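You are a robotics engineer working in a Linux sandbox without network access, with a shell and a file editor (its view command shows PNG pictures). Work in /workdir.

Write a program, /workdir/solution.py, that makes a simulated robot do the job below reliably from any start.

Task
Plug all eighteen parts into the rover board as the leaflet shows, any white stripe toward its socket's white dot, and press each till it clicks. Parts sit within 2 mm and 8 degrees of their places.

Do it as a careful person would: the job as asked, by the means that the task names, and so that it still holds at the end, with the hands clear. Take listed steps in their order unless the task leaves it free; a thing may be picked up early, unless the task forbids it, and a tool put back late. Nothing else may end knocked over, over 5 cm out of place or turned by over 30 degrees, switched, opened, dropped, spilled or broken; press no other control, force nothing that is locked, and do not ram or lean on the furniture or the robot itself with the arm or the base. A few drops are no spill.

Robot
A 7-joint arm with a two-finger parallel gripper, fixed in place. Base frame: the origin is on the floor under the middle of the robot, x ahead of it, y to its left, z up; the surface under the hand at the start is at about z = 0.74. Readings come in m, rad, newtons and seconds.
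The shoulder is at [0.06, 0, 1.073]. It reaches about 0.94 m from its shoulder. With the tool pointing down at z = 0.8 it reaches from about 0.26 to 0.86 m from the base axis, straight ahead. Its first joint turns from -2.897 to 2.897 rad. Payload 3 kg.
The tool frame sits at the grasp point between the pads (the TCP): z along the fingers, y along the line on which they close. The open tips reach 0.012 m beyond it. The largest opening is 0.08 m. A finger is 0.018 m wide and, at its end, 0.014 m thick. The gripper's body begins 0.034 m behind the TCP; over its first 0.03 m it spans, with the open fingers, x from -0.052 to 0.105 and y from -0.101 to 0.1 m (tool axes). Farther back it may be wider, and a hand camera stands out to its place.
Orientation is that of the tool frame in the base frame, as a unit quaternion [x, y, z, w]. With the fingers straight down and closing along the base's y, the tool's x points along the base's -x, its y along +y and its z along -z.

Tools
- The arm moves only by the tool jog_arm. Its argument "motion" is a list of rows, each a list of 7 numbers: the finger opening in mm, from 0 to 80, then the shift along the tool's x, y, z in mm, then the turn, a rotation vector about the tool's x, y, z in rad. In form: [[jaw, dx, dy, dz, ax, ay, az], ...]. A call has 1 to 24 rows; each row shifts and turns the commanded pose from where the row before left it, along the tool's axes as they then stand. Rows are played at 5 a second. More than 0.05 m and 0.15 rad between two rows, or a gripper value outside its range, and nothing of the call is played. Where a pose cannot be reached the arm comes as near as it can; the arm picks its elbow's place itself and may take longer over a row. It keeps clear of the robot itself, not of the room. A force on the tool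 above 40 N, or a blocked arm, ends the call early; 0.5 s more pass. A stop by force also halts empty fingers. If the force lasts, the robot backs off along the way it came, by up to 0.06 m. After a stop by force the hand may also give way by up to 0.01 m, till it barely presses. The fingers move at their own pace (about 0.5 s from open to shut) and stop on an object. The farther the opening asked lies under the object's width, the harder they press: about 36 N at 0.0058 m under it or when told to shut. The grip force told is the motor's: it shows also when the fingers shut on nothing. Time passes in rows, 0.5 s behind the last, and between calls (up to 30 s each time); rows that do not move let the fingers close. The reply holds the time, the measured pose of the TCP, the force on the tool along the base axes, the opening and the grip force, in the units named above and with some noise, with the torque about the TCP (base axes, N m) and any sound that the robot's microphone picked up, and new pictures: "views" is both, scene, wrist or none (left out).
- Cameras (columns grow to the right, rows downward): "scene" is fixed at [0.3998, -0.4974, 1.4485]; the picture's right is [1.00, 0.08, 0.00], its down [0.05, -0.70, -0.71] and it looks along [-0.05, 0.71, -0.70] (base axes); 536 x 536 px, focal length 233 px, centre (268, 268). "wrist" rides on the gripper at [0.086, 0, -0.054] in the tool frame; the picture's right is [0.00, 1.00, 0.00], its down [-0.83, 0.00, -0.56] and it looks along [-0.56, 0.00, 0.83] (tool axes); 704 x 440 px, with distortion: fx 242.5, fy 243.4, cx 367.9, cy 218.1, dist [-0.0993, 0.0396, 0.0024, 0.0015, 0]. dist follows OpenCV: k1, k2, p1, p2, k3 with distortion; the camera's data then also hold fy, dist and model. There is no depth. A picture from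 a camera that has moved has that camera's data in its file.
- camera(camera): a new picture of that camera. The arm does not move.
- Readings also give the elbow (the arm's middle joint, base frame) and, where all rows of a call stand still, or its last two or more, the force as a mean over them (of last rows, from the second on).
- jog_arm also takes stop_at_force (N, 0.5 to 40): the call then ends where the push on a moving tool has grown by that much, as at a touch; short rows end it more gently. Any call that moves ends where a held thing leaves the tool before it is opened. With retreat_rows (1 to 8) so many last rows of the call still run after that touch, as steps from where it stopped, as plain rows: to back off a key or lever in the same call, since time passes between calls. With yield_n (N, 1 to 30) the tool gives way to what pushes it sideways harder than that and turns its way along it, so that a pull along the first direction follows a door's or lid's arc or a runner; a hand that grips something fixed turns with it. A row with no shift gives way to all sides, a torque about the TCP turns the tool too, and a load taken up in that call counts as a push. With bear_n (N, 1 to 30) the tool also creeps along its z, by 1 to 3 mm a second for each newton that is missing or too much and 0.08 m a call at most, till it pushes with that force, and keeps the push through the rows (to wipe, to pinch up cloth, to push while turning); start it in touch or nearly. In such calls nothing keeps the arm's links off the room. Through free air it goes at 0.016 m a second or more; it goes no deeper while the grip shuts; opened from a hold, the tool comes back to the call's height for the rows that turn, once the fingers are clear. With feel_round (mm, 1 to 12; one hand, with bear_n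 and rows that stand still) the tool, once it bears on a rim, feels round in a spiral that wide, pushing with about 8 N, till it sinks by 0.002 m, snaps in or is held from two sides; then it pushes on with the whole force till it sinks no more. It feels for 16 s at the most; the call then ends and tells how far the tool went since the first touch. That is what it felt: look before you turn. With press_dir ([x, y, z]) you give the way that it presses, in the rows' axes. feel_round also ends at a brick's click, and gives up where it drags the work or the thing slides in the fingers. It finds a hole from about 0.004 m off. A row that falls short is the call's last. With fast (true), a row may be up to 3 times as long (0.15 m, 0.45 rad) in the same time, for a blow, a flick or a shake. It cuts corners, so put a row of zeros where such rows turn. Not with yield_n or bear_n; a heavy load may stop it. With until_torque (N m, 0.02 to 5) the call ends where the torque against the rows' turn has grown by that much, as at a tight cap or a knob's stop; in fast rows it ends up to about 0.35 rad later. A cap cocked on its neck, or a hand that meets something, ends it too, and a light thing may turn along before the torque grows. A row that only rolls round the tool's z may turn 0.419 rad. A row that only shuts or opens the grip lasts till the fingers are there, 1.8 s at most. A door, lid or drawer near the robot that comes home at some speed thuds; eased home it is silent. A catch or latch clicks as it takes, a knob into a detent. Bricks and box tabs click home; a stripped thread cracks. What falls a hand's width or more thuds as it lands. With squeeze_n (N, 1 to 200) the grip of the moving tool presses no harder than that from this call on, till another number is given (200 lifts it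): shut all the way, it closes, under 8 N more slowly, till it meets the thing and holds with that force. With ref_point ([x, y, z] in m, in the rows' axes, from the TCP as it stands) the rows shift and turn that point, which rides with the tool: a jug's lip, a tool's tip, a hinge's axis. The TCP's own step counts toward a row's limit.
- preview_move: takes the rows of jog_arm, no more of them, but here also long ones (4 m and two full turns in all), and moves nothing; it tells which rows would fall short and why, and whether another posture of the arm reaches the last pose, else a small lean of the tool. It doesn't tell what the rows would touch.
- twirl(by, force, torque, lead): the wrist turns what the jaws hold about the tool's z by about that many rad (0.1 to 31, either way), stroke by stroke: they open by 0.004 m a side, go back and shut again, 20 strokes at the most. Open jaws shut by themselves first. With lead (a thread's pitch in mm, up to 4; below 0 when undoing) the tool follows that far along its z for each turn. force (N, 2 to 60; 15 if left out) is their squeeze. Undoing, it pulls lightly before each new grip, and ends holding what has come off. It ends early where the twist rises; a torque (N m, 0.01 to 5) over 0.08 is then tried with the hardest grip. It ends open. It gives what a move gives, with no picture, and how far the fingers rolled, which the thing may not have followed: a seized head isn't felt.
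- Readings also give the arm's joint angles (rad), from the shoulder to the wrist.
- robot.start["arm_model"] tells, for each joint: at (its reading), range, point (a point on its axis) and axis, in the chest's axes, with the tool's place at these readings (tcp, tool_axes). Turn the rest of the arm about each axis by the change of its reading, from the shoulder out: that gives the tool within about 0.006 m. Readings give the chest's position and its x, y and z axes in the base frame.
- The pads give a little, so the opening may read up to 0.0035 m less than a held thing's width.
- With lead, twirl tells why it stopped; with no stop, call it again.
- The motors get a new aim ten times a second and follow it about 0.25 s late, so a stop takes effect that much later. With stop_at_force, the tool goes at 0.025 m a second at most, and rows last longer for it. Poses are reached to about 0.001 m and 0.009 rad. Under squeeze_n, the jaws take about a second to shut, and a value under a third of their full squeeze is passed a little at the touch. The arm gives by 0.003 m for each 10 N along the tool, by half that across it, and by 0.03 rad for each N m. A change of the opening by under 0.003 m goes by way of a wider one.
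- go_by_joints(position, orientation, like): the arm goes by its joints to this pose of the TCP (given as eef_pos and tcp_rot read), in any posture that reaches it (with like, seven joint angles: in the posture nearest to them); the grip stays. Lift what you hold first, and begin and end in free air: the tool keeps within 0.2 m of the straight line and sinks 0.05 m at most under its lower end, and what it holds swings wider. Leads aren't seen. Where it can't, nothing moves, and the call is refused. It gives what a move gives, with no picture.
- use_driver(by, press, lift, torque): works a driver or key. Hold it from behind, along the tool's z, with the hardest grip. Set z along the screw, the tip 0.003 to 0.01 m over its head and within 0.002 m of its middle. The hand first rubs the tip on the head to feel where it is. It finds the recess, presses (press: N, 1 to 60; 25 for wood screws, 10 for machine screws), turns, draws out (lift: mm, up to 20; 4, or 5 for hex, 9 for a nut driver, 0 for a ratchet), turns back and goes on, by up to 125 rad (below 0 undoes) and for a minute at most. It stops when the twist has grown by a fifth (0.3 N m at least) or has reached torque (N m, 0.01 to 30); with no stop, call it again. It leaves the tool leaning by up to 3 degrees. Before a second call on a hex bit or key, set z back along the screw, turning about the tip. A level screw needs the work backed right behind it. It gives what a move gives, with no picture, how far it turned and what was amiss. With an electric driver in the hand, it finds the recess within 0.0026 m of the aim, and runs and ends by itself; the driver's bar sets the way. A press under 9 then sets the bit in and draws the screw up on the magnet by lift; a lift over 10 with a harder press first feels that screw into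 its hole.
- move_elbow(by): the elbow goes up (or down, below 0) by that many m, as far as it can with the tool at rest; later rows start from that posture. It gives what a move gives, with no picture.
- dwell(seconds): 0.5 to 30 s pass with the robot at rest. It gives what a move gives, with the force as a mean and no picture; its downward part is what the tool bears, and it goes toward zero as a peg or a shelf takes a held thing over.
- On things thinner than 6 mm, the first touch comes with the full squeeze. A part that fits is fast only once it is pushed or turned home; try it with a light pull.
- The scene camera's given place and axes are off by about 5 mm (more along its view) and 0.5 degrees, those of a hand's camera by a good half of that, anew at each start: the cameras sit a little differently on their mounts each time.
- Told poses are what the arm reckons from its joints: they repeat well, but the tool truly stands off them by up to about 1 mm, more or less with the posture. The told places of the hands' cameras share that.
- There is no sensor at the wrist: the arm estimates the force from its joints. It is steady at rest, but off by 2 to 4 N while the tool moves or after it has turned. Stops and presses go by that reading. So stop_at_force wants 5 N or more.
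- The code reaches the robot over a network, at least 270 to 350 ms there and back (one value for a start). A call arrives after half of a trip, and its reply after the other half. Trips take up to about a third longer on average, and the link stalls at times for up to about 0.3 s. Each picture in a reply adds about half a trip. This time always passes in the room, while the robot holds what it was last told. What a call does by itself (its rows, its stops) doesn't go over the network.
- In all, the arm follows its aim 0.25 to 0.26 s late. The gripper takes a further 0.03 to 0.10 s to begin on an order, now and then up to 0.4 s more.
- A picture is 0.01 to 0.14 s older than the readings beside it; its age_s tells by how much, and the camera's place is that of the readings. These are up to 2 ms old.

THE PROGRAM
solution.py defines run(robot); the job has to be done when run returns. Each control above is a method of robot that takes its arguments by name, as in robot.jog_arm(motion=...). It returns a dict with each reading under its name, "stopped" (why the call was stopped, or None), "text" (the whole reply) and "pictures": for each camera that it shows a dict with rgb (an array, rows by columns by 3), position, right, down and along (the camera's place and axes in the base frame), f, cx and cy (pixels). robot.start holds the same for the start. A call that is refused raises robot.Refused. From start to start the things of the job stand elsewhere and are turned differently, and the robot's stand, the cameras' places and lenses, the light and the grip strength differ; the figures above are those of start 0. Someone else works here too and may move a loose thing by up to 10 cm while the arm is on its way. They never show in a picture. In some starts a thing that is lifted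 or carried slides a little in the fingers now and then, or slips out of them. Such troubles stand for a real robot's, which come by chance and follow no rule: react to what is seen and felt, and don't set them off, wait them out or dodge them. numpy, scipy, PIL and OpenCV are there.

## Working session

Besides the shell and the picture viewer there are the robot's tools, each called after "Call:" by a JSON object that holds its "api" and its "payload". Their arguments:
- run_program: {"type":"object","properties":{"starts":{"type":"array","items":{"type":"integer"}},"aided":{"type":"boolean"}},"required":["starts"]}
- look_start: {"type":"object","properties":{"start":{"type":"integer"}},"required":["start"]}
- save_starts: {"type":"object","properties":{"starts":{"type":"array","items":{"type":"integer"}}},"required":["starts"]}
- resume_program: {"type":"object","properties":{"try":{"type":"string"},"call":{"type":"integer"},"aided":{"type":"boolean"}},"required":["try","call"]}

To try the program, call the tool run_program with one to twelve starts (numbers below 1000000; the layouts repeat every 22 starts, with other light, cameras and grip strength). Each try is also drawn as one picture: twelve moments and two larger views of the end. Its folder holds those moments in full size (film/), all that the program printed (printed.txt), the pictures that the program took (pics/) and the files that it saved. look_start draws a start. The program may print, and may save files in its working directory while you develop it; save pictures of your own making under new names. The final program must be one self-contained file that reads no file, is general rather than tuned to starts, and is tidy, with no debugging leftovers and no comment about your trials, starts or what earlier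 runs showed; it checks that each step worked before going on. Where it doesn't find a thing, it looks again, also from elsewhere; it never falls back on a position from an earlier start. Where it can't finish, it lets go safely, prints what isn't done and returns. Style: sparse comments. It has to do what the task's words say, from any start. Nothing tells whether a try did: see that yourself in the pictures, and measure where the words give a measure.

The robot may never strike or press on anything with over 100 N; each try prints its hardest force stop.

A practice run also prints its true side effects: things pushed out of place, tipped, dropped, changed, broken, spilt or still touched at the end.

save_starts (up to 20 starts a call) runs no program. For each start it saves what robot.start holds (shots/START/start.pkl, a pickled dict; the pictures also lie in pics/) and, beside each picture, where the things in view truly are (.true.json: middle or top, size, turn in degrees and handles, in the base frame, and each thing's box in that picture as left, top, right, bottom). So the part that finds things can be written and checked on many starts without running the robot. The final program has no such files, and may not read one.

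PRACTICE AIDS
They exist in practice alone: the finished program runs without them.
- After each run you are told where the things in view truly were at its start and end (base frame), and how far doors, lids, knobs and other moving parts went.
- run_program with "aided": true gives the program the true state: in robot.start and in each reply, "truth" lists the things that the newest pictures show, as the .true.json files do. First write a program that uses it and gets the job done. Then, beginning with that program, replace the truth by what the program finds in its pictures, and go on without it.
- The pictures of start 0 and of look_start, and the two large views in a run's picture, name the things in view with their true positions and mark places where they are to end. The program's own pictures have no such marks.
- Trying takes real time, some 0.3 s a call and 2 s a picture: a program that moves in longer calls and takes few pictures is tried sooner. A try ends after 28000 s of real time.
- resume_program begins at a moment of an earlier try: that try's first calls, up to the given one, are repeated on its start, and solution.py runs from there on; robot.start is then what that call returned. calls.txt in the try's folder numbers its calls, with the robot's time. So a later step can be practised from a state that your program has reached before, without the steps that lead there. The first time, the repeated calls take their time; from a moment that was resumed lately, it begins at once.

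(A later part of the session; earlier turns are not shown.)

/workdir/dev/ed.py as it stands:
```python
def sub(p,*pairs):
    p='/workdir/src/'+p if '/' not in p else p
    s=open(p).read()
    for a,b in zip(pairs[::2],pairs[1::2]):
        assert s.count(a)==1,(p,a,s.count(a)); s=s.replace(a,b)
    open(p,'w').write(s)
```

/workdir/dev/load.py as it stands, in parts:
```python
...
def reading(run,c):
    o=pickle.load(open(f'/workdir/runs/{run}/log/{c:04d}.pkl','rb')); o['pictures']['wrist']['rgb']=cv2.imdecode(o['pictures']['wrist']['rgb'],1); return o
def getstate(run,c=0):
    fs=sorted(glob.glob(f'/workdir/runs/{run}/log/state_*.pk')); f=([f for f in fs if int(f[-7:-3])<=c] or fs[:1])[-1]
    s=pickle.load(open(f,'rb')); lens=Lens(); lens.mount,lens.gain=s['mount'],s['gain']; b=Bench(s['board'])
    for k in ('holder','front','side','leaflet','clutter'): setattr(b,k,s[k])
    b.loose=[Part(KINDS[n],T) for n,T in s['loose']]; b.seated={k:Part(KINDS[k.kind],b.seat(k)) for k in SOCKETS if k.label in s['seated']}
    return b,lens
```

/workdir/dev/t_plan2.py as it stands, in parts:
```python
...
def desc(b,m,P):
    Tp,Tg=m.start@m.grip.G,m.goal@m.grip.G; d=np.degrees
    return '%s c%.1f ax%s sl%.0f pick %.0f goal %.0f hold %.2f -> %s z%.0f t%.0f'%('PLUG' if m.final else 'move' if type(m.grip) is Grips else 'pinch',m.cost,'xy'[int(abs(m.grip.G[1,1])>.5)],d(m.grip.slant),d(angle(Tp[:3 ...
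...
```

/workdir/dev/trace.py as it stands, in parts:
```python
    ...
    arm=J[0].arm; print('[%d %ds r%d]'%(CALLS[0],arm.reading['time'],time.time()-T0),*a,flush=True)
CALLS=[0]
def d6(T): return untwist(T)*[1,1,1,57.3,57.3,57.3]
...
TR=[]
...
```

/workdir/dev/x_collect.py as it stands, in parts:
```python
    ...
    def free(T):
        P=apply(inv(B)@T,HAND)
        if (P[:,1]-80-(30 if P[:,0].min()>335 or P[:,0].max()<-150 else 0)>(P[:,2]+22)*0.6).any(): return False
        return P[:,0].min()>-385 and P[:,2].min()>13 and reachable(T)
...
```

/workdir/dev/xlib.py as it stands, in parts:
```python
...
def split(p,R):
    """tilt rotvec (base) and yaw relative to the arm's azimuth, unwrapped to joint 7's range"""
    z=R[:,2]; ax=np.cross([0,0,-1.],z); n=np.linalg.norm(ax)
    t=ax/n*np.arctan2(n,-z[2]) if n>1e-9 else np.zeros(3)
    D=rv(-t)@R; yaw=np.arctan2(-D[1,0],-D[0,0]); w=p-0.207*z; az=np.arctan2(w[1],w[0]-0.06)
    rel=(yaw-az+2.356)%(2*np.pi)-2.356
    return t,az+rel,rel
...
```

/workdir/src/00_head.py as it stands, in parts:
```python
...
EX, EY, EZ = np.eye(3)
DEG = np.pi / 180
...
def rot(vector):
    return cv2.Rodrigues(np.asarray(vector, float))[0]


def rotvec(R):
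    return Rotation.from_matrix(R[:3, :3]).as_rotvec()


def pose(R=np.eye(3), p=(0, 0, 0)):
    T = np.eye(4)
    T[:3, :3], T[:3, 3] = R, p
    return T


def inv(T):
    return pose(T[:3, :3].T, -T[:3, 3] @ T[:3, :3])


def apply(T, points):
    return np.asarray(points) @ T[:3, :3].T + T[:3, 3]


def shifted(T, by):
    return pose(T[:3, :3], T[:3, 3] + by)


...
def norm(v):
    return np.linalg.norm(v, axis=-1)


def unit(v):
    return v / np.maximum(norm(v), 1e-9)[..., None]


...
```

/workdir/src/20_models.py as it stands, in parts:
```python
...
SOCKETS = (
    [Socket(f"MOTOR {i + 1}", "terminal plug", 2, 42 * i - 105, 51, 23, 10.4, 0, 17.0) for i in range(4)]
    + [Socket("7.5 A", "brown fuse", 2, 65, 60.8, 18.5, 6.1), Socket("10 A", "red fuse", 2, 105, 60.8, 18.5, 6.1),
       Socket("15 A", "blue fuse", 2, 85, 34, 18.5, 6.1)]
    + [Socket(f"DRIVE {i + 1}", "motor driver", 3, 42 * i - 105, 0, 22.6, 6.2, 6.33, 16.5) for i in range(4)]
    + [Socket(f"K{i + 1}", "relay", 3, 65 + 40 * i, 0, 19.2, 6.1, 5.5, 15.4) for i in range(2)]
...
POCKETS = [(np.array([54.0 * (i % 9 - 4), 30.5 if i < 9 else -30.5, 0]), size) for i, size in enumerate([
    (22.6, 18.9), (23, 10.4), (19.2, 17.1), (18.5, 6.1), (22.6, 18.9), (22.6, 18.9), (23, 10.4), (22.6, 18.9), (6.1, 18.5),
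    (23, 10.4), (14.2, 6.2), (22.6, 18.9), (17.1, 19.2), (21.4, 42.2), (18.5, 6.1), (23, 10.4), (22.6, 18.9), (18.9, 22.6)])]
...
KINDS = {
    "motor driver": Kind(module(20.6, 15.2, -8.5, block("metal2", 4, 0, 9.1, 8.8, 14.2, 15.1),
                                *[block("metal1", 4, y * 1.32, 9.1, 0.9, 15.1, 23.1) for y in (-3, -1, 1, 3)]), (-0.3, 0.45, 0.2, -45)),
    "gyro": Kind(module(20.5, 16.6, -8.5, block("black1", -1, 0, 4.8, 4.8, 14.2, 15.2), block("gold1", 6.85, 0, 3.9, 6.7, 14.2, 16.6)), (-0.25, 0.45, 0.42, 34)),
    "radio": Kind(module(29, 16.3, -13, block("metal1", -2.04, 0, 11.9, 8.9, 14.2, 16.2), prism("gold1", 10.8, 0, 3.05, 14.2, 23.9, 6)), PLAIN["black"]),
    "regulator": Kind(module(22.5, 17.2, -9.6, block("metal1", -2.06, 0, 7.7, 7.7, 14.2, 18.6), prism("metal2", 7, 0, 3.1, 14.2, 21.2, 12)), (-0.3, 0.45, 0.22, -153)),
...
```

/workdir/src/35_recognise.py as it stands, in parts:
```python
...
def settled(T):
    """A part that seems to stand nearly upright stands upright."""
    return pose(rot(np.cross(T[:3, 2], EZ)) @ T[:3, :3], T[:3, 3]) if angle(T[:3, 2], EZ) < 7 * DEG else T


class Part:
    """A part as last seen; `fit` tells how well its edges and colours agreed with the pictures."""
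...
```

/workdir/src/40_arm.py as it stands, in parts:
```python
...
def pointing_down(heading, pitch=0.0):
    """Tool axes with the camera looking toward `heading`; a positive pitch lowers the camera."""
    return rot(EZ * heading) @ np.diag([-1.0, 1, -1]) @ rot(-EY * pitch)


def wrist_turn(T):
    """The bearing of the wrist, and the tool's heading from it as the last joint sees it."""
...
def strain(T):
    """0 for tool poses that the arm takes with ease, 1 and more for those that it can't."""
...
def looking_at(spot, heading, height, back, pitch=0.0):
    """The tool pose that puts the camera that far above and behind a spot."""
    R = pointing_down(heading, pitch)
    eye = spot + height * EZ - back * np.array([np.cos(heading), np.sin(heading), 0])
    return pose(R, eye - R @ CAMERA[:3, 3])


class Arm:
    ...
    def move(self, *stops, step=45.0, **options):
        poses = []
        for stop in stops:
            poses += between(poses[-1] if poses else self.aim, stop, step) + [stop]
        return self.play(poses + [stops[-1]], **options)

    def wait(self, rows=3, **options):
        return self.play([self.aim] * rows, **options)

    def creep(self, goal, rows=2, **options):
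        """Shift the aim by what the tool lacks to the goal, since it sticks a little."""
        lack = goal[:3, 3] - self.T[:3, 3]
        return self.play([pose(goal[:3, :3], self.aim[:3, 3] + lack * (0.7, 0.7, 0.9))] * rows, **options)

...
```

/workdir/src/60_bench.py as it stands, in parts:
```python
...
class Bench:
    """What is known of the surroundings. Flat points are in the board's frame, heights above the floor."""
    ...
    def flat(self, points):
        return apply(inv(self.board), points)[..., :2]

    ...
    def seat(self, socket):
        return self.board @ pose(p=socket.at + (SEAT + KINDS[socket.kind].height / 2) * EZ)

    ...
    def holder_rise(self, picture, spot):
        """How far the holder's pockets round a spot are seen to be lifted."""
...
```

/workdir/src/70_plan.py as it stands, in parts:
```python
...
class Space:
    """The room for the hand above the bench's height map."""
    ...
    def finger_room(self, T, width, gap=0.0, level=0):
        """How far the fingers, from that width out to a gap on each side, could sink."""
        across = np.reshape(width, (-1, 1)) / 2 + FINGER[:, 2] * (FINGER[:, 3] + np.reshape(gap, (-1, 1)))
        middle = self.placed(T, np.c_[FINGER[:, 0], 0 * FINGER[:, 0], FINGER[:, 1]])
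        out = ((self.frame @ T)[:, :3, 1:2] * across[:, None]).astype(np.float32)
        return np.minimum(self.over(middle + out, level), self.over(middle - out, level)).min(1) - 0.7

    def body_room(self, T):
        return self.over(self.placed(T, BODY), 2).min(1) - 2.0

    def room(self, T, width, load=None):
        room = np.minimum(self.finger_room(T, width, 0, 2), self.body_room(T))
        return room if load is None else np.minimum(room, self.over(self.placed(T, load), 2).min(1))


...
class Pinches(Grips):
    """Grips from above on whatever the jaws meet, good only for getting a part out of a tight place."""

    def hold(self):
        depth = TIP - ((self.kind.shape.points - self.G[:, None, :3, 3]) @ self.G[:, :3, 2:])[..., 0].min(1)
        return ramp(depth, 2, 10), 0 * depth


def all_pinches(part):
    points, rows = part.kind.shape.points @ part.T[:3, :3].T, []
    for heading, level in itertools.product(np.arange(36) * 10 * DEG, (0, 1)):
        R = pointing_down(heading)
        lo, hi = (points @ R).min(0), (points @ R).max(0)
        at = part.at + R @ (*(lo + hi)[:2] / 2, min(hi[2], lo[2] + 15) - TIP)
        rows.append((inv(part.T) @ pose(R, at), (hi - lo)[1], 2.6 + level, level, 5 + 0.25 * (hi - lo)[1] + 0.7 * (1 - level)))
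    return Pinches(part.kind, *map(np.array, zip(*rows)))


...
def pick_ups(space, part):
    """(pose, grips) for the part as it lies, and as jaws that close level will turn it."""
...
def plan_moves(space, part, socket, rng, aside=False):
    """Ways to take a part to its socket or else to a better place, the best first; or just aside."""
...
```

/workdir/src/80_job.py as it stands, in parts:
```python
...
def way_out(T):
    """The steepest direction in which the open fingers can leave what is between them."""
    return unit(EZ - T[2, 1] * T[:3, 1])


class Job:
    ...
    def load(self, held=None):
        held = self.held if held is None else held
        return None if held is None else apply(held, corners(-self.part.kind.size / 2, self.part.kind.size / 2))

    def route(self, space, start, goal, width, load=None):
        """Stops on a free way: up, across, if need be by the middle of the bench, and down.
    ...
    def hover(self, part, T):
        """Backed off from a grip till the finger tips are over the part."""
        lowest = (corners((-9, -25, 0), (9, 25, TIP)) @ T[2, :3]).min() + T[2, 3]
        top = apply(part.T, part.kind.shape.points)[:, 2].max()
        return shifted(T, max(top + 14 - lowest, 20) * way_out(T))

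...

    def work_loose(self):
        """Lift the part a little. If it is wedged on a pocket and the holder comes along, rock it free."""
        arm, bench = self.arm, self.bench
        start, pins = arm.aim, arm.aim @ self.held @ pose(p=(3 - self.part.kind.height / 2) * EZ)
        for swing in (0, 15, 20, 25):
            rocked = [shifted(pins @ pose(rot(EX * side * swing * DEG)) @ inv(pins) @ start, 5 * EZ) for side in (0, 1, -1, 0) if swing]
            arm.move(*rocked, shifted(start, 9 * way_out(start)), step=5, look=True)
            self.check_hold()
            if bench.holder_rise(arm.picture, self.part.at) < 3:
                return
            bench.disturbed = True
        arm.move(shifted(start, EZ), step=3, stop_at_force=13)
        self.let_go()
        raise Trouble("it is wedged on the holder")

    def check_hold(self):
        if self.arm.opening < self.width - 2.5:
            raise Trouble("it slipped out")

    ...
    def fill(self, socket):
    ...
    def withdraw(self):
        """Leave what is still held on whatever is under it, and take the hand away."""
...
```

```bash
cd /workdir/dev; cat > a_tmp.py <<'E'
from ed import sub
sub('70_plan.py',
'''    for heading, level in itertools.product(np.arange(36) * 10 * DEG, (0, 1)):
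        R = pointing_down(heading)
''','''    for heading, pitch, level in itertools.product(np.arange(36) * 10 * DEG, (0, -0.45, 0.45), (0, 1)):
        R = pointing_down(heading, pitch)
''','Grips from above on whatever','Grips on whatever')
E
python3 a_tmp.py; time python3 t_plan2.py 018_start2; cat > x_wedge.py <<'E'
import pickle
np.set_printoptions(precision=1,suppress=True,linewidth=200)
exec(open('/workdir/dev/x_wedge_plan.py').read().split('####')[0])
E
cat > x_wedge.py <<'E'
import pickle
np.set_printoptions(precision=1,suppress=True,linewidth=200)
def run(robot):
    arm=Arm(robot); s=pickle.load(open('/workdir/runs/018_start3/log/state_0326.pk','rb')); H=s['holder']
    P=min((T for n,T in s['loose'] if n=='motor driver'),key=lambda T:norm(T[:3,3]-arm.T[:3,3])); P=settled(P)
    tr=lambda key:[t for t in arm.reading.get('truth',[]) if key in t['name'] and (key=='holder' or norm(np.array(t['centre'])*1000-P[:3,3])<50)]
    c=np.array(tr('driver')[0]['centre'])*1000; P[:3,3]=c+(0.5,0.5,0.3); print('part in holder',apply(inv(H),c),np.degrees(rotvec(inv(H)@P)))
    def say(k): print(k,'tool',apply(inv(P),arm.T[:3,3]),'F',arm.force@P[:3,:3],'w %.1f'%arm.opening,(arm.reading['stopped'] or '')[:30],[(t['centre'],t['tilt'],t['yaw']) for t in tr('holder')],[(apply(inv(P),np.array(t['centre'])*1000),t['tilt']) for t in tr('driver')],flush=True)
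    def grip(closing,width,z=0):
        Rs=[P[:3,:3]@np.c_[np.cross(c,-EZ),c,-EZ] for c in (closing,-closing)]; R=min(Rs,key=lambda R:abs(wrist_turn(pose(R,P[:3,3]))[1]-.8))
        T=pose(R,P[:3,3]+(10.9+z)*EZ); arm.move(shifted(T,25*EZ),jaw=width+9); arm.move(shifted(T,4*EZ),step=5); arm.creep(shifted(T,EZ)); arm.creep(T)
        arm.wait(2,jaw=0,squeeze_n=4); arm.wait(3,squeeze_n=200,look=True); say('grip'); return arm.aim
    def do(T0,shift,turn,about=(0,0,-8),**k):
        F=P@pose(p=about); arm.move(F@pose(rot(np.array(turn)*DEG),shift)@inv(F)@T0,step=3,**k); arm.wait(2,look=True); say((shift,turn))
    #PLAN
    T0=grip(EY,15.2)
    for x in (2,4,7,10,14): do(T0,(x,0,0),(0,0,0))
    do(T0,(14,0,9),(0,0,0))
E
python3 build.py x_wedge.py 2>&1 | tail -1; cat build.py; sed -n '331,335p' /workdir/runs/018_start3/calls.txt
```

```text
start2 7.5 A [-111. -174.] t179: move c5.5 axx sl160 pick 21 goal 22 hold 0.67 -> [-187. -239.] z16 t138 #0 9s
      PLUG c3.9 axx sl35 pick 55 goal 35 hold 0.31 -> [65. 61.] z33 t0 #0 0s
start2 MOTOR 3 [-323. -165.] t1: PLUG c0.1 axy sl5 pick 5 goal 5 hold 0.76 -> [-21.  51.] z34 t0 #0 0s
start2 MOTOR 4 [-279.  -57.] t2: PLUG c0.2 axy sl10 pick 10 goal 10 hold 0.78 -> [21. 51.] z34 t0 #0 0s
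start2 DRIVE 4 [-345. -106.] t7:  NOPLAN
1831 lines
import glob,sys
txt='\n\n'.join(open(f).read() for f in sorted(glob.glob('/workdir/src/*.py')))
for extra in sys.argv[1:]: txt+='\n\n'+open(extra).read()
open('/workdir/solution.py','w').write(txt)
print(len(txt.split('\n')),'lines')
331 755.0 s preview_move
332 760.6 s jog_arm
333 762.2 s jog_arm
334 764.5 s jog_arm
335 765.7 s jog_arm
real	0m26.182s
user	0m25.390s
sys	0m0.760s
```

Call:
{"api": "resume_program", "payload": {"try": "018_start3", "call": 333, "aided": true}}

```text
start 3: the program ran to its end; ended at 792 s after 18 calls; force stops 0; side effects: rb driver3 is still touched; picture: runs/019_start3/film.png
truly, at the start (base frame, m): controller module middle [0.283, 0.456, 0.756], turned 168.0 degrees; gyro module middle [0.48, 0.313, 0.747], turned 152.0 degrees; radio module middle [0.588, 0.227, 0.752], turned 173.0 degrees; regulator module middle [0.311, 0.241, 0.751], turned -96.0 degrees; motor driver module middle [0.42, 0.375, 0.748], turned -66.0 degrees; motor driver module middle [0.336, 0.302, 0.761], turned 114.0 degrees; relay middle [0.219, 0.411, 0.748], turned -92.0 degrees; terminal plug middle [0.354, 0.478, 0.753], turned 73.0 degrees; terminal plug middle [0.581, 0.342, 0.75], turned -131.0 degrees; terminal plug middle [0.263, 0.318, 0.75], turned -50.0 degrees; terminal plug middle [0.628, 0.252, 0.75], turned 34.0 degrees; brown fuse middle [0.353, 0.15, 0.743], turned -7.0 degrees; red fuse middle [0.511, 0.187, 0.75], turned -61.0 degrees; blue fuse middle [0.383, 0.444, 0.75], turned -62.0 degrees; thumb nut middle [0.676, 0.024, 0.822], turned -58.0 degrees; scrap tray middle [0.536, 0.04, 0.751], turned -58.0 degrees
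truly, at the end (base frame, m): controller module middle [0.273, 0.498, 0.76], turned 154.0 degrees; gyro module middle [0.48, 0.313, 0.747], turned 152.0 degrees; radio module middle [0.588, 0.227, 0.752], turned 173.0 degrees; regulator module middle [0.311, 0.241, 0.751], turned -96.0 degrees; motor driver module middle [0.42, 0.375, 0.748], turned -66.0 degrees; motor driver module middle [0.329, 0.315, 0.77], turned 115.0 degrees; terminal plug middle [0.5, 0.535, 0.774], turned -58.0 degrees; terminal plug middle [0.523, 0.499, 0.773], turned -58.0 degrees; brown fuse middle [0.554, 0.467, 0.774], turned 122.0 degrees; blue fuse middle [0.542, 0.436, 0.773], turned -59.0 degrees; module holder middle [0.314, 0.408, 0.754], turned -62.0 degrees; scrap tray middle [0.536, 0.04, 0.751], turned -58.0 degrees; rover board leaflet middle [0.669, 0.556, 0.873], turned -64.0 degrees
part in holder [ 89.8 -31.5  14. ] [ -0.    0.  175.4]
grip tool [ 0.  -0.7 10.7] F [-1.6 -0.8  1.5] w 15.6  [([0.319, 0.396, 0.747], 0, -61.0)] [(array([ 0.2, -0.7, -0.3]), 1)]
((2, 0, 0), (0, 0, 0)) tool [ 1.7  0.6 10.5] F [-5.4  0.2  1.9] w 15.6  [([0.317, 0.397, 0.747], 0, -61.0)] [(array([ 0.7,  0.2, -0.3]), 1)]
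((4, 0, 0), (0, 0, 0)) tool [ 3.5  0.5 10.5] F [-5.1  0.2  0.4] w 15.6  [([0.317, 0.399, 0.747], 0, -61.0)] [(array([ 2.9,  0.3, -0.3]), 1)]
((7, 0, 0), (0, 0, 0)) tool [ 6.6  0.2 10.5] F [-4.7 -0.7 -0.1] w 15.6  [([0.316, 0.401, 0.747], 0, -61.0)] [(array([ 6. , -0. , -0.3]), 2)]
((10, 0, 0), (0, 0, 0)) tool [10.1 -0.2 10.5] F [-5.2  0.7  0.9] w 15.2  [([0.315, 0.405, 0.747], 0, -61.0)] [(array([ 9.6,  0.6, -0.3]), 2)]
((14, 0, 0), (0, 0, 0)) tool [13.8 -0.1 10.6] F [-3.3  1.4 -0. ] w 15.2  [([0.314, 0.408, 0.747], 0, -61.0)] [(array([13.7, -0.2, -0.3]), 2)]
((14, 0, 9), (0, 0, 0)) tool [14.4  0.3 19.5] F [-1.  -0.4 -5. ] w 15.2  [([0.314, 0.408, 0.754], 2, -62.0)] [(array([14.1,  0.7,  8.7]), 2)]
```

```bash
cd /workdir/dev; cat > plan.sh <<'E'
#!/bin/bash
# replace the plan part of x_wedge.py by stdin
cd /workdir/dev; sed -i '/#PLAN/q' x_wedge.py; sed 's/^/    /' >> x_wedge.py; python3 build.py x_wedge.py
E
chmod +x plan.sh; sed -i "s/,\[(t\['centre'\],t\['tilt'\],t\['yaw'\]) for t in tr('holder')\],\[(apply(inv(P),np.array(t\['centre'\])\*1000),t\['tilt'\]) for t in tr('driver')\]/,'H',*[(np.array(t['centre'])*1000-(319,396,747))@P[:3,:3] for t in tr('holder')],*[t['tilt'] for t in tr('holder')],'P',*[apply(inv(P),np.array(t['centre'])*1000) for t in tr('driver')],*[t['tilt'] for t in tr('driver')]/" x_wedge.py; ./plan.sh <<'E'
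T0=grip(EY,15.2)
for a in (6,12,18):
    do(T0,(0,0,3),(a,0,0)); do(T0,(0,0,3),(-a,0,0)); do(T0,(0,0,8),(0,0,0))
E
```

```text
1831 lines
```

Call:
{"api": "resume_program", "payload": {"try": "018_start3", "call": 333, "aided": true}}

```text
start 3: the program ran to its end; ended at 804 s after 24 calls; force stops 0; side effects: rb driver3 is still touched; picture: runs/020_start3/film.png
truly, at the start (base frame, m): controller module middle [0.283, 0.456, 0.756], turned 168.0 degrees; gyro module middle [0.48, 0.313, 0.747], turned 152.0 degrees; radio module middle [0.588, 0.227, 0.752], turned 173.0 degrees; regulator module middle [0.311, 0.241, 0.751], turned -96.0 degrees; motor driver module middle [0.42, 0.375, 0.748], turned -66.0 degrees; motor driver module middle [0.336, 0.302, 0.761], turned 114.0 degrees; relay middle [0.219, 0.411, 0.748], turned -92.0 degrees; terminal plug middle [0.354, 0.478, 0.753], turned 73.0 degrees; terminal plug middle [0.581, 0.342, 0.75], turned -131.0 degrees; terminal plug middle [0.263, 0.318, 0.75], turned -50.0 degrees; terminal plug middle [0.628, 0.252, 0.75], turned 34.0 degrees; brown fuse middle [0.353, 0.15, 0.743], turned -7.0 degrees; red fuse middle [0.511, 0.187, 0.75], turned -61.0 degrees; blue fuse middle [0.383, 0.444, 0.75], turned -62.0 degrees; thumb nut middle [0.676, 0.024, 0.822], turned -58.0 degrees; scrap tray middle [0.536, 0.04, 0.751], turned -58.0 degrees
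truly, at the end (base frame, m): controller module middle [0.278, 0.485, 0.757], turned 154.0 degrees; gyro module middle [0.48, 0.313, 0.747], turned 152.0 degrees; radio module middle [0.588, 0.227, 0.752], turned 173.0 degrees; regulator module middle [0.311, 0.241, 0.751], turned -96.0 degrees; motor driver module middle [0.42, 0.375, 0.748], turned -66.0 degrees; motor driver module middle [0.335, 0.302, 0.764], turned 116.0 degrees; terminal plug middle [0.5, 0.535, 0.774], turned -58.0 degrees; terminal plug middle [0.523, 0.499, 0.773], turned -58.0 degrees; brown fuse middle [0.554, 0.467, 0.774], turned 122.0 degrees; blue fuse middle [0.542, 0.436, 0.773], turned -59.0 degrees; module holder middle [0.319, 0.396, 0.749], turned -61.0 degrees; scrap tray middle [0.536, 0.04, 0.751], turned -58.0 degrees; rover board leaflet middle [0.669, 0.556, 0.873], turned -64.0 degrees; thumb nut middle [0.676, 0.024, 0.822], turned -58.0 degrees
part in holder [ 89.8 -31.5  14. ] [ -0.    0.  175.4]
grip tool [ 0.2 -0.6 10.7] F [-1.3 -2.1  1.4] w 15.6  H [0. 0. 0.] 0 P [-0.7 -0.2 -0.3] 1
((0, 0, 3), (6, 0, 0)) tool [ 0.1 -1.6 12.9] F [-2.3  0.3 -2.6] w 15.6  H [0.4 0.9 2. ] 1 P [ 0.2 -0.7  2.7] 3
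((0, 0, 3), (-6, 0, 0)) tool [ 0.2  1.4 12.7] F [-2.5 -0.8 -4.1] w 15.6  H [0.4 0.9 1. ] 0 P [-0.2  0.7  0.7] 1
((0, 0, 8), (0, 0, 0)) tool [ 0.3 -0.1 18.1] F [-1.9  0.8 -4. ] w 15.6  H [0.4 0.9 4. ] 4 P [-0.2  0.7  6.7] 4
((0, 0, 3), (12, 0, 0)) tool [ 0.3 -4.2 12.8] F [-2.  -0.3 -2. ] w 15.6  H [ 0.9 -0.4  1. ] 1 P [-0.2 -1.6  1.7] 5
((0, 0, 3), (-12, 0, 0)) tool [ 0.2  4.8 14.2] F [-0.4  0.8  3.8] w 13.3  H [ 0.4  0.9 -0. ] 0 P [0.2 1.6 0.7] 1
((0, 0, 8), (0, 0, 0)) tool [ 0.3  0.2 18.2] F [-2.2 -0.1 -3.8] w 8.6  H [-0.  0.  2.] 1 P [-0.2  0.7  2.7] 0
((0, 0, 3), (18, 0, 0)) tool [ 0.9 -5.7 15.5] F [-1.7  6.3  9.3] w 9.0  H [ 0.9 -0.4  0. ] 0 P [ 0.7 -2.   0.7] 10
((0, 0, 3), (-18, 0, 0)) tool [ 0.9  5.  16. ] F [-0.7  0.5  7.8] w 9.4  H [ 0.9 -0.4  0. ] 0 P [1.1 1.2 0.7] 9
((0, 0, 8), (0, 0, 0)) tool [ 0.1  0.5 18.3] F [-0.1  0.  -3.5] w 8.6  H [-0.  0.  2.] 1 P [-0.2  0.7  2.7] 1
```

```bash
cd /workdir/dev; sed -i 's/def grip(closing,width,z=0):/def grip(closing,width,z=0,x=0):/; s/T=pose(R,P\[:3,3\]+(10.9+z)\*EZ); arm.move(shifted(T,25\*EZ)/T=pose(R,P[:3,3]+(10.9+z)*EZ+x*P[:3,0]); arm.move(shifted(T,(25-z)*EZ)/' x_wedge.py; ./plan.sh <<'E'
T0=grip(EY,15.2,-12.3,5)
for a in (4,8,12,16,20,25): do(T0,(0,0,-1.5),(0,a,0),(14,0,-14))
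do(T0,(0,0,8),(0,25,0),(14,0,-14)); do(T0,(0,0,12),(0,0,0))
E
```

```text
1831 lines
```

Call:
{"api": "resume_program", "payload": {"try": "018_start3", "call": 333, "aided": true}}

```text
start 3: the program ran to its end; ended at 798 s after 22 calls; force stops 0; side effects: rb driver3 is still touched; picture: runs/021_start3/film.png
truly, at the start (base frame, m): controller module middle [0.283, 0.456, 0.756], turned 168.0 degrees; gyro module middle [0.48, 0.313, 0.747], turned 152.0 degrees; radio module middle [0.588, 0.227, 0.752], turned 173.0 degrees; regulator module middle [0.311, 0.241, 0.751], turned -96.0 degrees; motor driver module middle [0.42, 0.375, 0.748], turned -66.0 degrees; motor driver module middle [0.336, 0.302, 0.761], turned 114.0 degrees; relay middle [0.219, 0.411, 0.748], turned -92.0 degrees; terminal plug middle [0.354, 0.478, 0.753], turned 73.0 degrees; terminal plug middle [0.581, 0.342, 0.75], turned -131.0 degrees; terminal plug middle [0.263, 0.318, 0.75], turned -50.0 degrees; terminal plug middle [0.628, 0.252, 0.75], turned 34.0 degrees; brown fuse middle [0.353, 0.15, 0.743], turned -7.0 degrees; red fuse middle [0.511, 0.187, 0.75], turned -61.0 degrees; blue fuse middle [0.383, 0.444, 0.75], turned -62.0 degrees; thumb nut middle [0.676, 0.024, 0.822], turned -58.0 degrees; scrap tray middle [0.536, 0.04, 0.751], turned -58.0 degrees
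truly, at the end (base frame, m): controller module middle [0.278, 0.486, 0.757], turned 154.0 degrees; gyro module middle [0.48, 0.313, 0.747], turned 152.0 degrees; radio module middle [0.588, 0.227, 0.752], turned 173.0 degrees; regulator module middle [0.311, 0.241, 0.751], turned -96.0 degrees; motor driver module middle [0.42, 0.375, 0.748], turned -66.0 degrees; motor driver module middle [0.336, 0.301, 0.768], turned 115.0 degrees; terminal plug middle [0.523, 0.499, 0.773], turned -58.0 degrees; brown fuse middle [0.554, 0.467, 0.774], turned 122.0 degrees; blue fuse middle [0.542, 0.436, 0.773], turned -59.0 degrees; module holder middle [0.318, 0.397, 0.749], turned -61.0 degrees; scrap tray middle [0.536, 0.04, 0.751], turned -58.0 degrees; rover board leaflet middle [0.669, 0.556, 0.873], turned -64.0 degrees; thumb nut middle [0.676, 0.024, 0.822], turned -58.0 degrees
part in holder [ 89.8 -31.5  14. ] [ -0.    0.  175.4]
grip tool [ 4.6  0.3 -1.8] F [-1.2 -0.7  0.2] w 16.0  H [ 0.4  0.9 -0. ] 0 P [-0.2  0.7 -0.3] 1
((0, 0, -1.5), (0, 4, 0)) tool [ 5.4  0.1 -1.4] F [-3.2  0.9  3. ] w 15.6  H [ 0.4  0.9 -0. ] 0 P [ 0.7  0.2 -0.3] 2
((0, 0, -1.5), (0, 8, 0)) tool [ 6.1  0.3 -1. ] F [-5.   0.9  3.4] w 16.0  H [ 0.4  0.9 -0. ] 0 P [0.7 0.2 0.7] 3
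((0, 0, -1.5), (0, 12, 0)) tool [ 7.3  0.3 -0.3] F [-2.9  1.5  3.7] w 15.6  H [1.3 0.5 0. ] 0 P [ 1.6 -0.2  0.7] 4
((0, 0, -1.5), (0, 16, 0)) tool [ 8.6  0.3 -0.3] F [-5.1  1.9  6.9] w 16.0  H [1.3 0.5 0. ] 0 P [2.  0.7 0.7] 5
((0, 0, -1.5), (0, 20, 0)) tool [9.8 0.6 0.2] F [-3.2  1.5  4.7] w 16.0  H [1.7 1.4 0. ] 0 P [2.9 0.3 0.7] 6
((0, 0, -1.5), (0, 25, 0)) tool [10.5  0.5  0.5] F [-6.2  1.8  7.6] w 16.0  H [1.7 1.4 0. ] 0 P [2.9 0.3 0.7] 7
((0, 0, 8), (0, 25, 0)) tool [10.8  0.1  7.9] F [-0.9 -1.2 -5.9] w 16.0  H [2.7 1.  5. ] 2 P [ 3.8 -0.1  8.7] 7
((0, 0, 12), (0, 0, 0)) tool [ 4.7 -0.1  9.8] F [-1.7 -0.3 -4. ] w 16.0  H [1.3 0.5 2. ] 2 P [-1.6  0.2  6.7] 18
```

```bash
cd /workdir/dev; sed -i "s/\*\[t\['tilt'\] for t in tr('holder')\]/*[(t['tilt'],t['yaw']) for t in tr('holder')]/; s/\*\[t\['tilt'\] for t in tr('driver')\]/*[(t['tilt'],t['yaw']) for t in tr('driver')]/" x_wedge.py; ./plan.sh <<'E'
T0=grip(EY,15.2,-2)
for a,x in ((8,1.5),(14,3),(20,4.5)):
    for s in (1,-1): do(T0,(x,0,0.5),(0,0,s*a),(-8,0,0))
    do(T0,(x,0,7),(0,0,0))
E
```

```text
1832 lines
```

Call:
{"api": "resume_program", "payload": {"try": "018_start3", "call": 333, "aided": true}}

```text
start 3: the program ran to its end; ended at 804 s after 24 calls; force stops 0; side effects: rb driver3 is still touched; picture: runs/022_start3/film.png
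truly, at the start (base frame, m): controller module middle [0.283, 0.456, 0.756], turned 168.0 degrees; gyro module middle [0.48, 0.313, 0.747], turned 152.0 degrees; radio module middle [0.588, 0.227, 0.752], turned 173.0 degrees; regulator module middle [0.311, 0.241, 0.751], turned -96.0 degrees; motor driver module middle [0.42, 0.375, 0.748], turned -66.0 degrees; motor driver module middle [0.336, 0.302, 0.761], turned 114.0 degrees; relay middle [0.219, 0.411, 0.748], turned -92.0 degrees; terminal plug middle [0.354, 0.478, 0.753], turned 73.0 degrees; terminal plug middle [0.581, 0.342, 0.75], turned -131.0 degrees; terminal plug middle [0.263, 0.318, 0.75], turned -50.0 degrees; terminal plug middle [0.628, 0.252, 0.75], turned 34.0 degrees; brown fuse middle [0.353, 0.15, 0.743], turned -7.0 degrees; red fuse middle [0.511, 0.187, 0.75], turned -61.0 degrees; blue fuse middle [0.383, 0.444, 0.75], turned -62.0 degrees; thumb nut middle [0.676, 0.024, 0.822], turned -58.0 degrees; scrap tray middle [0.536, 0.04, 0.751], turned -58.0 degrees
truly, at the end (base frame, m): controller module middle [0.277, 0.483, 0.756], turned 155.0 degrees; gyro module middle [0.48, 0.313, 0.747], turned 152.0 degrees; radio module middle [0.588, 0.227, 0.752], turned 173.0 degrees; regulator module middle [0.311, 0.241, 0.751], turned -96.0 degrees; motor driver module middle [0.42, 0.375, 0.748], turned -66.0 degrees; motor driver module middle [0.334, 0.306, 0.768], turned 115.0 degrees; terminal plug middle [0.5, 0.535, 0.774], turned -58.0 degrees; terminal plug middle [0.523, 0.499, 0.773], turned -58.0 degrees; brown fuse middle [0.554, 0.467, 0.774], turned 122.0 degrees; blue fuse middle [0.542, 0.436, 0.773], turned -59.0 degrees; module holder middle [0.319, 0.394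, 0.747], turned -60.0 degrees; scrap tray middle [0.536, 0.04, 0.751], turned -58.0 degrees; rover board leaflet middle [0.669, 0.556, 0.873], turned -64.0 degrees; thumb nut middle [0.676, 0.024, 0.822], turned -58.0 degrees
part in holder [ 89.8 -31.5  14. ] [ -0.    0.  175.4]
grip tool [ 0.2 -0.1  9.2] F [-1.3 -1.7  1.6] w 15.6  H [ 0.4  0.9 -0. ] (0, -61.0) P [-0.7 -0.2 -0.3] (1, 116.0)
((1.5, 0, 0.5), (0, 0, 8)) tool [0.8 1.2 9. ] F [-4.6 -1.7  0.7] w 15.2  H [ 0.4  0.9 -0. ] (0, -61.0) P [-0.2  0.7 -0.3] (1, 123.0)
((1.5, 0, 0.5), (0, 0, -8)) tool [ 1.8 -1.1  9. ] F [ 1.3  0.2 -0.1] w 15.2  H [ 0.4  0.9 -0. ] (0, -61.0) P [ 1.2 -1.1 -0.3] (1, 107.0)
((1.5, 0, 7), (0, 0, 0)) tool [ 1.1 -0.3 15. ] F [-2.4  0.5 -4.6] w 15.2  H [-0.9  0.4  5. ] (1, -61.0) P [0.7 0.2 5.7] (1, 114.0)
((3, 0, 0.5), (0, 0, 14)) tool [3.1 1.5 9.5] F [-2.   1.2  0.3] w 15.2  H [ 0.4  0.9 -0. ] (0, -60.0) P [2.4 1.7 0.7] (1, 129.0)
((3, 0, 0.5), (0, 0, -14)) tool [ 3.3 -1.7 10. ] F [ 2.  -1.3  0.6] w 15.2  H [-1.8  0.8 -0. ] (0, -60.0) P [ 3.  -1.9  0.7] (1, 101.0)
((3, 0, 7), (0, 0, 0)) tool [ 2.9  0.1 16. ] F [-2.5 -0.9 -0.5] w 15.2  H [-1.8  0.8 -0. ] (0, -60.0) P [2.  0.7 6.7] (1, 115.0)
((4.5, 0, 0.5), (0, 0, 20)) tool [3.9 2.4 9.5] F [-2.2 -0.1  0.7] w 15.2  H [-1.8  0.8 -0. ] (0, -60.0) P [3.7 2.1 0.7] (1, 134.0)
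((4.5, 0, 0.5), (0, 0, -20)) tool [ 3.7 -2.6  9.5] F [-1.3  0.7 -0.1] w 15.2  H [-1.8  0.8 -0. ] (0, -60.0) P [ 3.  -1.9  0.7] (1, 95.0)
((4.5, 0, 7), (0, 0, 0)) tool [ 4.1  0.  16.1] F [-1.1 -0.8 -0.8] w 15.2  H [-1.8  0.8 -0. ] (0, -60.0) P [ 3.8 -0.1  6.7] (1, 115.0)
```

```bash
cd /workdir/dev; cat > a_tmp.py <<'E'
from ed import sub
s=open('/workdir/src/80_job.py').read(); a=s.index('    def work_loose(self):'); b=s.index('        arm.move(shifted(start, EZ), step=3')
s=s[:a]+'''    def work_loose(self):
        """Lift the part a little. If it is wedged on a pocket and the holder comes along, twist it free."""
        arm, bench, start, middle = self.arm, self.bench, self.arm.aim, self.part.at
        away = unit(min(((middle - apply(bench.holder, at)) * (1, 1, 0) for at, _ in POCKETS), key=norm))
        pivot = pose(p=middle - 7 * away)
        for swing in (0, 15, 20, 25, 25):
            start = shifted(start, 0.12 * swing * away)
            twisted = [shifted(pivot @ pose(rot(EZ * side * swing * DEG)) @ inv(pivot) @ start, 0.7 * EZ) for side in (0, 1, -1, 1, -1, 0) if swing]
            arm.move(*twisted, shifted(start, 9 * way_out(start)), step=5, look=True)
            self.check_hold()
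            if bench.holder_rise(arm.picture, middle) < 3:
                return
            bench.disturbed = True
'''+s[b:]
open('/workdir/src/80_job.py','w').write(s)
E
python3 a_tmp.py; cat > x_fill.py <<'E'
def run(robot):
    job=Job(robot); s=pickle.load(open('/workdir/runs/%s/log/state_%04d.pk'%FROM,'rb')); job.arm.lens.mount,job.arm.lens.gain=s['mount'],s['gain']; b=job.bench=Bench(s['board'])
    for k in ('holder','front','side','leaflet','clutter'): setattr(b,k,s[k])
    b.loose=[Part(KINDS[n],T) for n,T in s['loose']]; b.seated={k:Part(KINDS[k.kind],b.seat(k)) for k in SOCKETS if k.label in s['seated']}
    go(job,b,{k.label:k for k in SOCKETS})
    job.withdraw()
E
cat > x_go.py <<'E'
FROM='018_start3',326
def go(job,b,S):
    job.fill(S['DRIVE 2'])
    # pull it out again
    del b.seated[S['DRIVE 2']]; b.loose=[p for p in b.loose if p.kind is not KINDS['motor driver']]+[Part(KINDS['motor driver'],b.seat(S['DRIVE 2']))]; b.disturbed=False
    job.fill(S['DRIVE 2']); print([(round(z-740,1),round(f[2])) for z,f,_,_ in TR[-24:]])
E
python3 build.py trace.py x_fill.py x_go.py
```

```text
1920 lines
```

Call:
{"api": "resume_program", "payload": {"try": "018_start3", "call": 333, "aided": true}}

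```text
start 3: the program crashed; ended at 763 s after 0 calls; force stops 0; side effects: none; picture: runs/023_start3/film.png
truly, at the start (base frame, m): controller module middle [0.283, 0.456, 0.756], turned 168.0 degrees; gyro module middle [0.48, 0.313, 0.747], turned 152.0 degrees; radio module middle [0.588, 0.227, 0.752], turned 173.0 degrees; regulator module middle [0.311, 0.241, 0.751], turned -96.0 degrees; motor driver module middle [0.42, 0.375, 0.748], turned -66.0 degrees; motor driver module middle [0.336, 0.302, 0.761], turned 114.0 degrees; relay middle [0.219, 0.411, 0.748], turned -92.0 degrees; terminal plug middle [0.354, 0.478, 0.753], turned 73.0 degrees; terminal plug middle [0.581, 0.342, 0.75], turned -131.0 degrees; terminal plug middle [0.263, 0.318, 0.75], turned -50.0 degrees; terminal plug middle [0.628, 0.252, 0.75], turned 34.0 degrees; brown fuse middle [0.353, 0.15, 0.743], turned -7.0 degrees; red fuse middle [0.511, 0.187, 0.75], turned -61.0 degrees; blue fuse middle [0.383, 0.444, 0.75], turned -62.0 degrees; thumb nut middle [0.676, 0.024, 0.822], turned -58.0 degrees; scrap tray middle [0.536, 0.04, 0.751], turned -58.0 degrees
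truly, at the end (base frame, m): controller module middle [0.277, 0.486, 0.756], turned 154.0 degrees; gyro module middle [0.48, 0.313, 0.747], turned 152.0 degrees; radio module middle [0.588, 0.227, 0.752], turned 173.0 degrees; regulator module middle [0.311, 0.241, 0.751], turned -96.0 degrees; buzzer module middle [0.18, 0.458, 0.749], turned 75.0 degrees; motor driver module middle [0.286, 0.627, 0.748], turned -52.0 degrees; motor driver module middle [0.42, 0.375, 0.748], turned -66.0 degrees; motor driver module middle [0.412, 0.579, 0.775], turned -57.0 degrees; motor driver module middle [0.335, 0.302, 0.761], turned 120.0 degrees; relay middle [0.219, 0.411, 0.748], turned -92.0 degrees; module holder middle [0.318, 0.396, 0.747], turned -61.0 degrees; scrap tray middle [0.536, 0.04, 0.751], turned -58.0 degrees; rover board leaflet middle [0.669, 0.556, 0.873], turned -64.0 degrees; thumb nut middle [0.676, 0.024, 0.822], turned -58.0 degrees
Traceback (most recent call last):
  File "solution.py", line 1910, in run
    go(job,b,{k.label:k for k in SOCKETS})
    ~~^^^^^^^^^^^^^^^^^^^^^^^^^^^^^^^^^^^^
  File "solution.py", line 1916, in go
    job.fill(S['DRIVE 2'])
    ~~~~~~~~^^^^^^^^^^^^^^
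  File "solution.py", line 1826, in g
    c=before(self,*a,**k) if before else None
      ~~~~~~^^^^^^^^^^^^^
  File "solution.py", line 1864, in <lambda>
    wrap(Job,'fill',before=lambda s,k:(state(s),say('====',k.label)))
                                       ~~~~~^^^
  File "solution.py", line 1860, in state
    b=s.bench; pickle.dump(dict({k:getattr(b,k) for k in ('board','holder','front','side','leaflet','clutter')},mount=s.arm.lens.mount,gain=s.arm.lens.gain,loose=[(NAME[p.kind],p.T) for p in b.loose],seated=[k.label for k in b.seated]),open('log/state_%04d.pk'%CALLS[0],'wb'))
                                                                                                                                                                                                                                            ~~~~^^^^^^^^^^^^^^^^^^^^^^^^^^^^^^^^^^^
FileNotFoundError: [Errno 2] No such file or directory: 'log/state_0000.pk'
```

```bash
cd /workdir/dev; sed -i "s/^CALLS=\[0\]/CALLS=[0]; os.makedirs('log',exist_ok=True)/" trace.py; python3 build.py trace.py x_fill.py x_go.py; cat > a_tmp.py <<'E'
from t_plan2 import *
for run,xy,lab in (('018_start2',(-345,-106),'DRIVE 4'),):
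    b,_=getstate(run,309); rng=np.random.default_rng(0); job=Job.__new__(Job); job.bench=b
    home=looking_at(b.board[:3,3],np.arctan2(b.board[1,1],b.board[0,1]),190,110)
    p=min(b.loose,key=lambda p:norm(b.flat(p.at)-xy)); p.T=settled(p.T); s=[k for k in SOCKETS if k.label==lab][0]; sp=Space(b,p)
    g=all_pinches(p); T=p.T@g.G; st=strain(T); f=sp.finger_room(T,g.width,g.gap,g.level); bo=sp.body_room(T)
    print(b.flat(p.at),[(round(x,2)) for x in st[bo>-11]],f[bo>-11])
    print([(type(g).__name__,len(g.G)) for _,g in pick_ups(sp,p)])
    for k,mv in enumerate(plan_moves(sp,p,s,rng)):
        pick,drop=mv.start@mv.grip.G,mv.goal@mv.grip.G; a,c=job.hover(p,pick),shifted(drop,24*EZ)
        print('  ',desc(b,mv,p.T),bool(job.route(sp,home,a,70)),bool(job.route(sp,a,c,mv.grip.width)),'room',sp.room(np.array([a,shifted(a,40*EZ)]),70),'strain',strain(np.array([pick,a])))
        if k>1: break
E
python3 a_tmp.py | sed 's/np.float64//g'
```

```text
1920 lines
[-345.23 -105.6 ] [(0.0), (0.0), (0.0), (0.0), (0.0), (0.0), (0.0), (0.0), (0.08), (0.08)] [4.21 4.21 4.19 4.19 4.13 4.13 4.04 4.04 3.91 3.91]
[('Grips', 16), ('Pinches', 10)]
   move c4.2 axx sl45 pick 45 goal 45 hold 0.61 -> [-169. -179.] z18 t0 False False room [36.49 76.49] strain [0.82 0.82]
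   move c4.5 axx sl45 pick 45 goal 45 hold 0.61 -> [  83. -185.] z18 t0 False False room [36.49 76.49] strain [0.82 0.82]
   move c4.5 axx sl45 pick 45 goal 45 hold 0.61 -> [  71. -236.] z18 t0 False False room [36.49 76.49] strain [0.82 0.82]
```

Call:
{"api": "resume_program", "payload": {"try": "018_start3", "call": 333, "aided": true}}

```text
start 3: the program ran to its end; ended at 920 s after 75 calls; force stops 0; side effects: none; picture: runs/024_start3/film.png
truly, at the start (base frame, m): controller module middle [0.283, 0.456, 0.756], turned 168.0 degrees; gyro module middle [0.48, 0.313, 0.747], turned 152.0 degrees; radio module middle [0.588, 0.227, 0.752], turned 173.0 degrees; regulator module middle [0.311, 0.241, 0.751], turned -96.0 degrees; motor driver module middle [0.42, 0.375, 0.748], turned -66.0 degrees; motor driver module middle [0.336, 0.302, 0.761], turned 114.0 degrees; relay middle [0.219, 0.411, 0.748], turned -92.0 degrees; terminal plug middle [0.354, 0.478, 0.753], turned 73.0 degrees; terminal plug middle [0.581, 0.342, 0.75], turned -131.0 degrees; terminal plug middle [0.263, 0.318, 0.75], turned -50.0 degrees; terminal plug middle [0.628, 0.252, 0.75], turned 34.0 degrees; brown fuse middle [0.353, 0.15, 0.743], turned -7.0 degrees; red fuse middle [0.511, 0.187, 0.75], turned -61.0 degrees; blue fuse middle [0.383, 0.444, 0.75], turned -62.0 degrees; thumb nut middle [0.676, 0.024, 0.822], turned -58.0 degrees; scrap tray middle [0.536, 0.04, 0.751], turned -58.0 degrees
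truly, at the end (base frame, m): controller module middle [0.278, 0.484, 0.756], turned 154.0 degrees; radio module middle [0.588, 0.227, 0.752], turned 173.0 degrees; buzzer module middle [0.18, 0.458, 0.749], turned 75.0 degrees; motor driver module middle [0.286, 0.627, 0.748], turned -52.0 degrees; motor driver module middle [0.42, 0.375, 0.748], turned -66.0 degrees; motor driver module middle [0.412, 0.579, 0.775], turned -57.0 degrees; motor driver module middle [0.434, 0.543, 0.776], turned -58.0 degrees; relay middle [0.14, 0.525, 0.748], turned -53.0 degrees; relay middle [0.219, 0.411, 0.748], turned -92.0 degrees; terminal plug middle [0.477, 0.571, 0.775], turned -57.0 degrees; terminal plug middle [0.455, 0.606, 0.774], turned -57.0 degrees; terminal plug middle [0.5, 0.535, 0.774], turned -58.0 degrees; terminal plug middle [0.523, 0.499, 0.773], turned -58.0 degrees; brown fuse middle [0.554, 0.467, 0.774], turned 122.0 degrees; blue fuse middle [0.542, 0.436, 0.773], turned -59.0 degrees; rover board leaflet middle [0.669, 0.556, 0.873], turned -64.0 degrees
[0 762s r1] ==== DRIVE 2
[4 779s r18]  inspect [  89. -211.   21.] motor driver [  88. -212.   21.] tilt 2 fit 0.55 truth d[-0.9 -0.  -0.4] tilt 1 9
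[5 779s r22]  plan PLUG c0.4 axx slant 0 pick 2 goal 0 lv1 hold 0.59 -> [-63.   0.  35.] tilt 0 
[15 804s r36]  holder rise 6.0
[18 815s r48]  picked w 19.9/20.6
[20 823s r56]  hold fit [ 0.1  0.5 -1.8 -0.   0.   0.1] w 19.9 truth d[-0.5 -1.6 -1.5] tilt 1
[40 852s r81]  press True 7.8/0 7.4/3 6.6/5 6.5/5 5.2/7 4.9/9 4.8/9 4.1/9 2.9/8 1.9/8* 1.9/7 1.5/9 1.4/10 1.2/11 1.2/6 1.2/3 1.2/1 xy [1.  0.1]
[42 856s r84]  seated DRIVE 2 True 1 [-0.2  0.8  0.9  1.8  0.8  0.1] truth d[-0.9 -0.3 -1.1] tilt 4
[42 856s r84] ==== DRIVE 2
[45 867s r96]  inspect [-63.   0.  35.] motor driver [-63.  -0.  35.] tilt 4 fit 0.69 truth d[-0.8  0.2 -0.9] tilt 4 7
[46 867s r97]  plan PLUG c0.0 axy slant 0 pick 4 goal 0 lv1 hold 0.58 -> [-63.   0.  35.] tilt 0 
[55 888s r109]    !  ['heard: pop'] [-63.8   0.1  76.1] [ 0.   0.8 -1. ] [ 1.3  0.7 -0.3  1.8  0.3  0.7 -1.3]
[55 888s r109]  picked w 15.6/16.0
[56 889s r112]  hold fit [ 0.   1.   0.5  0.3 -0.  -0.1] w 15.6 truth d[-0.8  0.4 -0.4] tilt 4
[72 914s r132]  press True 7.3/0 6.4/1 5.7/3 5.4/3 5.2/6 4.1/9 4.0/9 3.4/10 3.0/10 1.2/9* 1.0/8 1.0/4 1.0/2 xy [0.  0.9]
[74 918s r136]  seated DRIVE 2 True 1 [-0.  -0.6  1.7  2.4  1.4  0.8] truth d[-0.9 -0.3  0.9] tilt 2
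[(np.float64(46.6), -1), (np.float64(45.6), 1), (np.float64(45.9), 0), (np.float64(45.9), 0), (np.float64(76.1), -1), (np.float64(63.7), 0), (np.float64(58.3), 0), (np.float64(56.3), 0), (np.float64(55.1), -1), (np.float64(53.6), 0), (np.float64(52.7), 1), (np.float64(52.0), 3), (np.float64(51.7), 3), (np.float64(51.5), 6), (np.float64(50.4), 9), (np.float64(50.3), 9), (np.float64(49.7), 10), (np.float64(49.3), 10), (np.float64(47.5), 9), (np.float64(47.3), 8), (np.float64(47.3), 4), (np.float64(47.3), 2), (np.float64(47.3), -1), (np.float64(79.5), -2)]
[74 918s r136] end rss 215 cpu 14
final MOTOR 1 [-1.1  0.   0.4] tilt 0 | MOTOR 2 [-1.7  0.1  1.4] tilt 0 | MOTOR 3 [-1.   0.4  0.4] tilt 1 | MOTOR 4 [-0.3  0.7 -0.6] tilt 0 | 7.5 A [-0.7  0.1  1. ] tilt 2 | 10 A  | 15 A  | DRIVE 1 [-1.1  0.3 -0.1] tilt 1 | DRIVE 2 [-0.9 -0.3  0.9] tilt 2 | DRIVE 3 [-42.9  -0.3   0.9] tilt 2 | DRIVE 4 [-84.9  -0.3   0.9] tilt 2 | K1 [-131.5 -252.5  -26.6] tilt 90 | K2 [-171.5 -252.5  -26.6] tilt 90 | MCU [  -5.9 -113.7  -16.4] tilt 0 | GYRO  | RADIO [268.6  12.  -23.5] tilt 0 | 5 V  | BUZZER [-232.1 -210.5  -23.6] tilt 0
```

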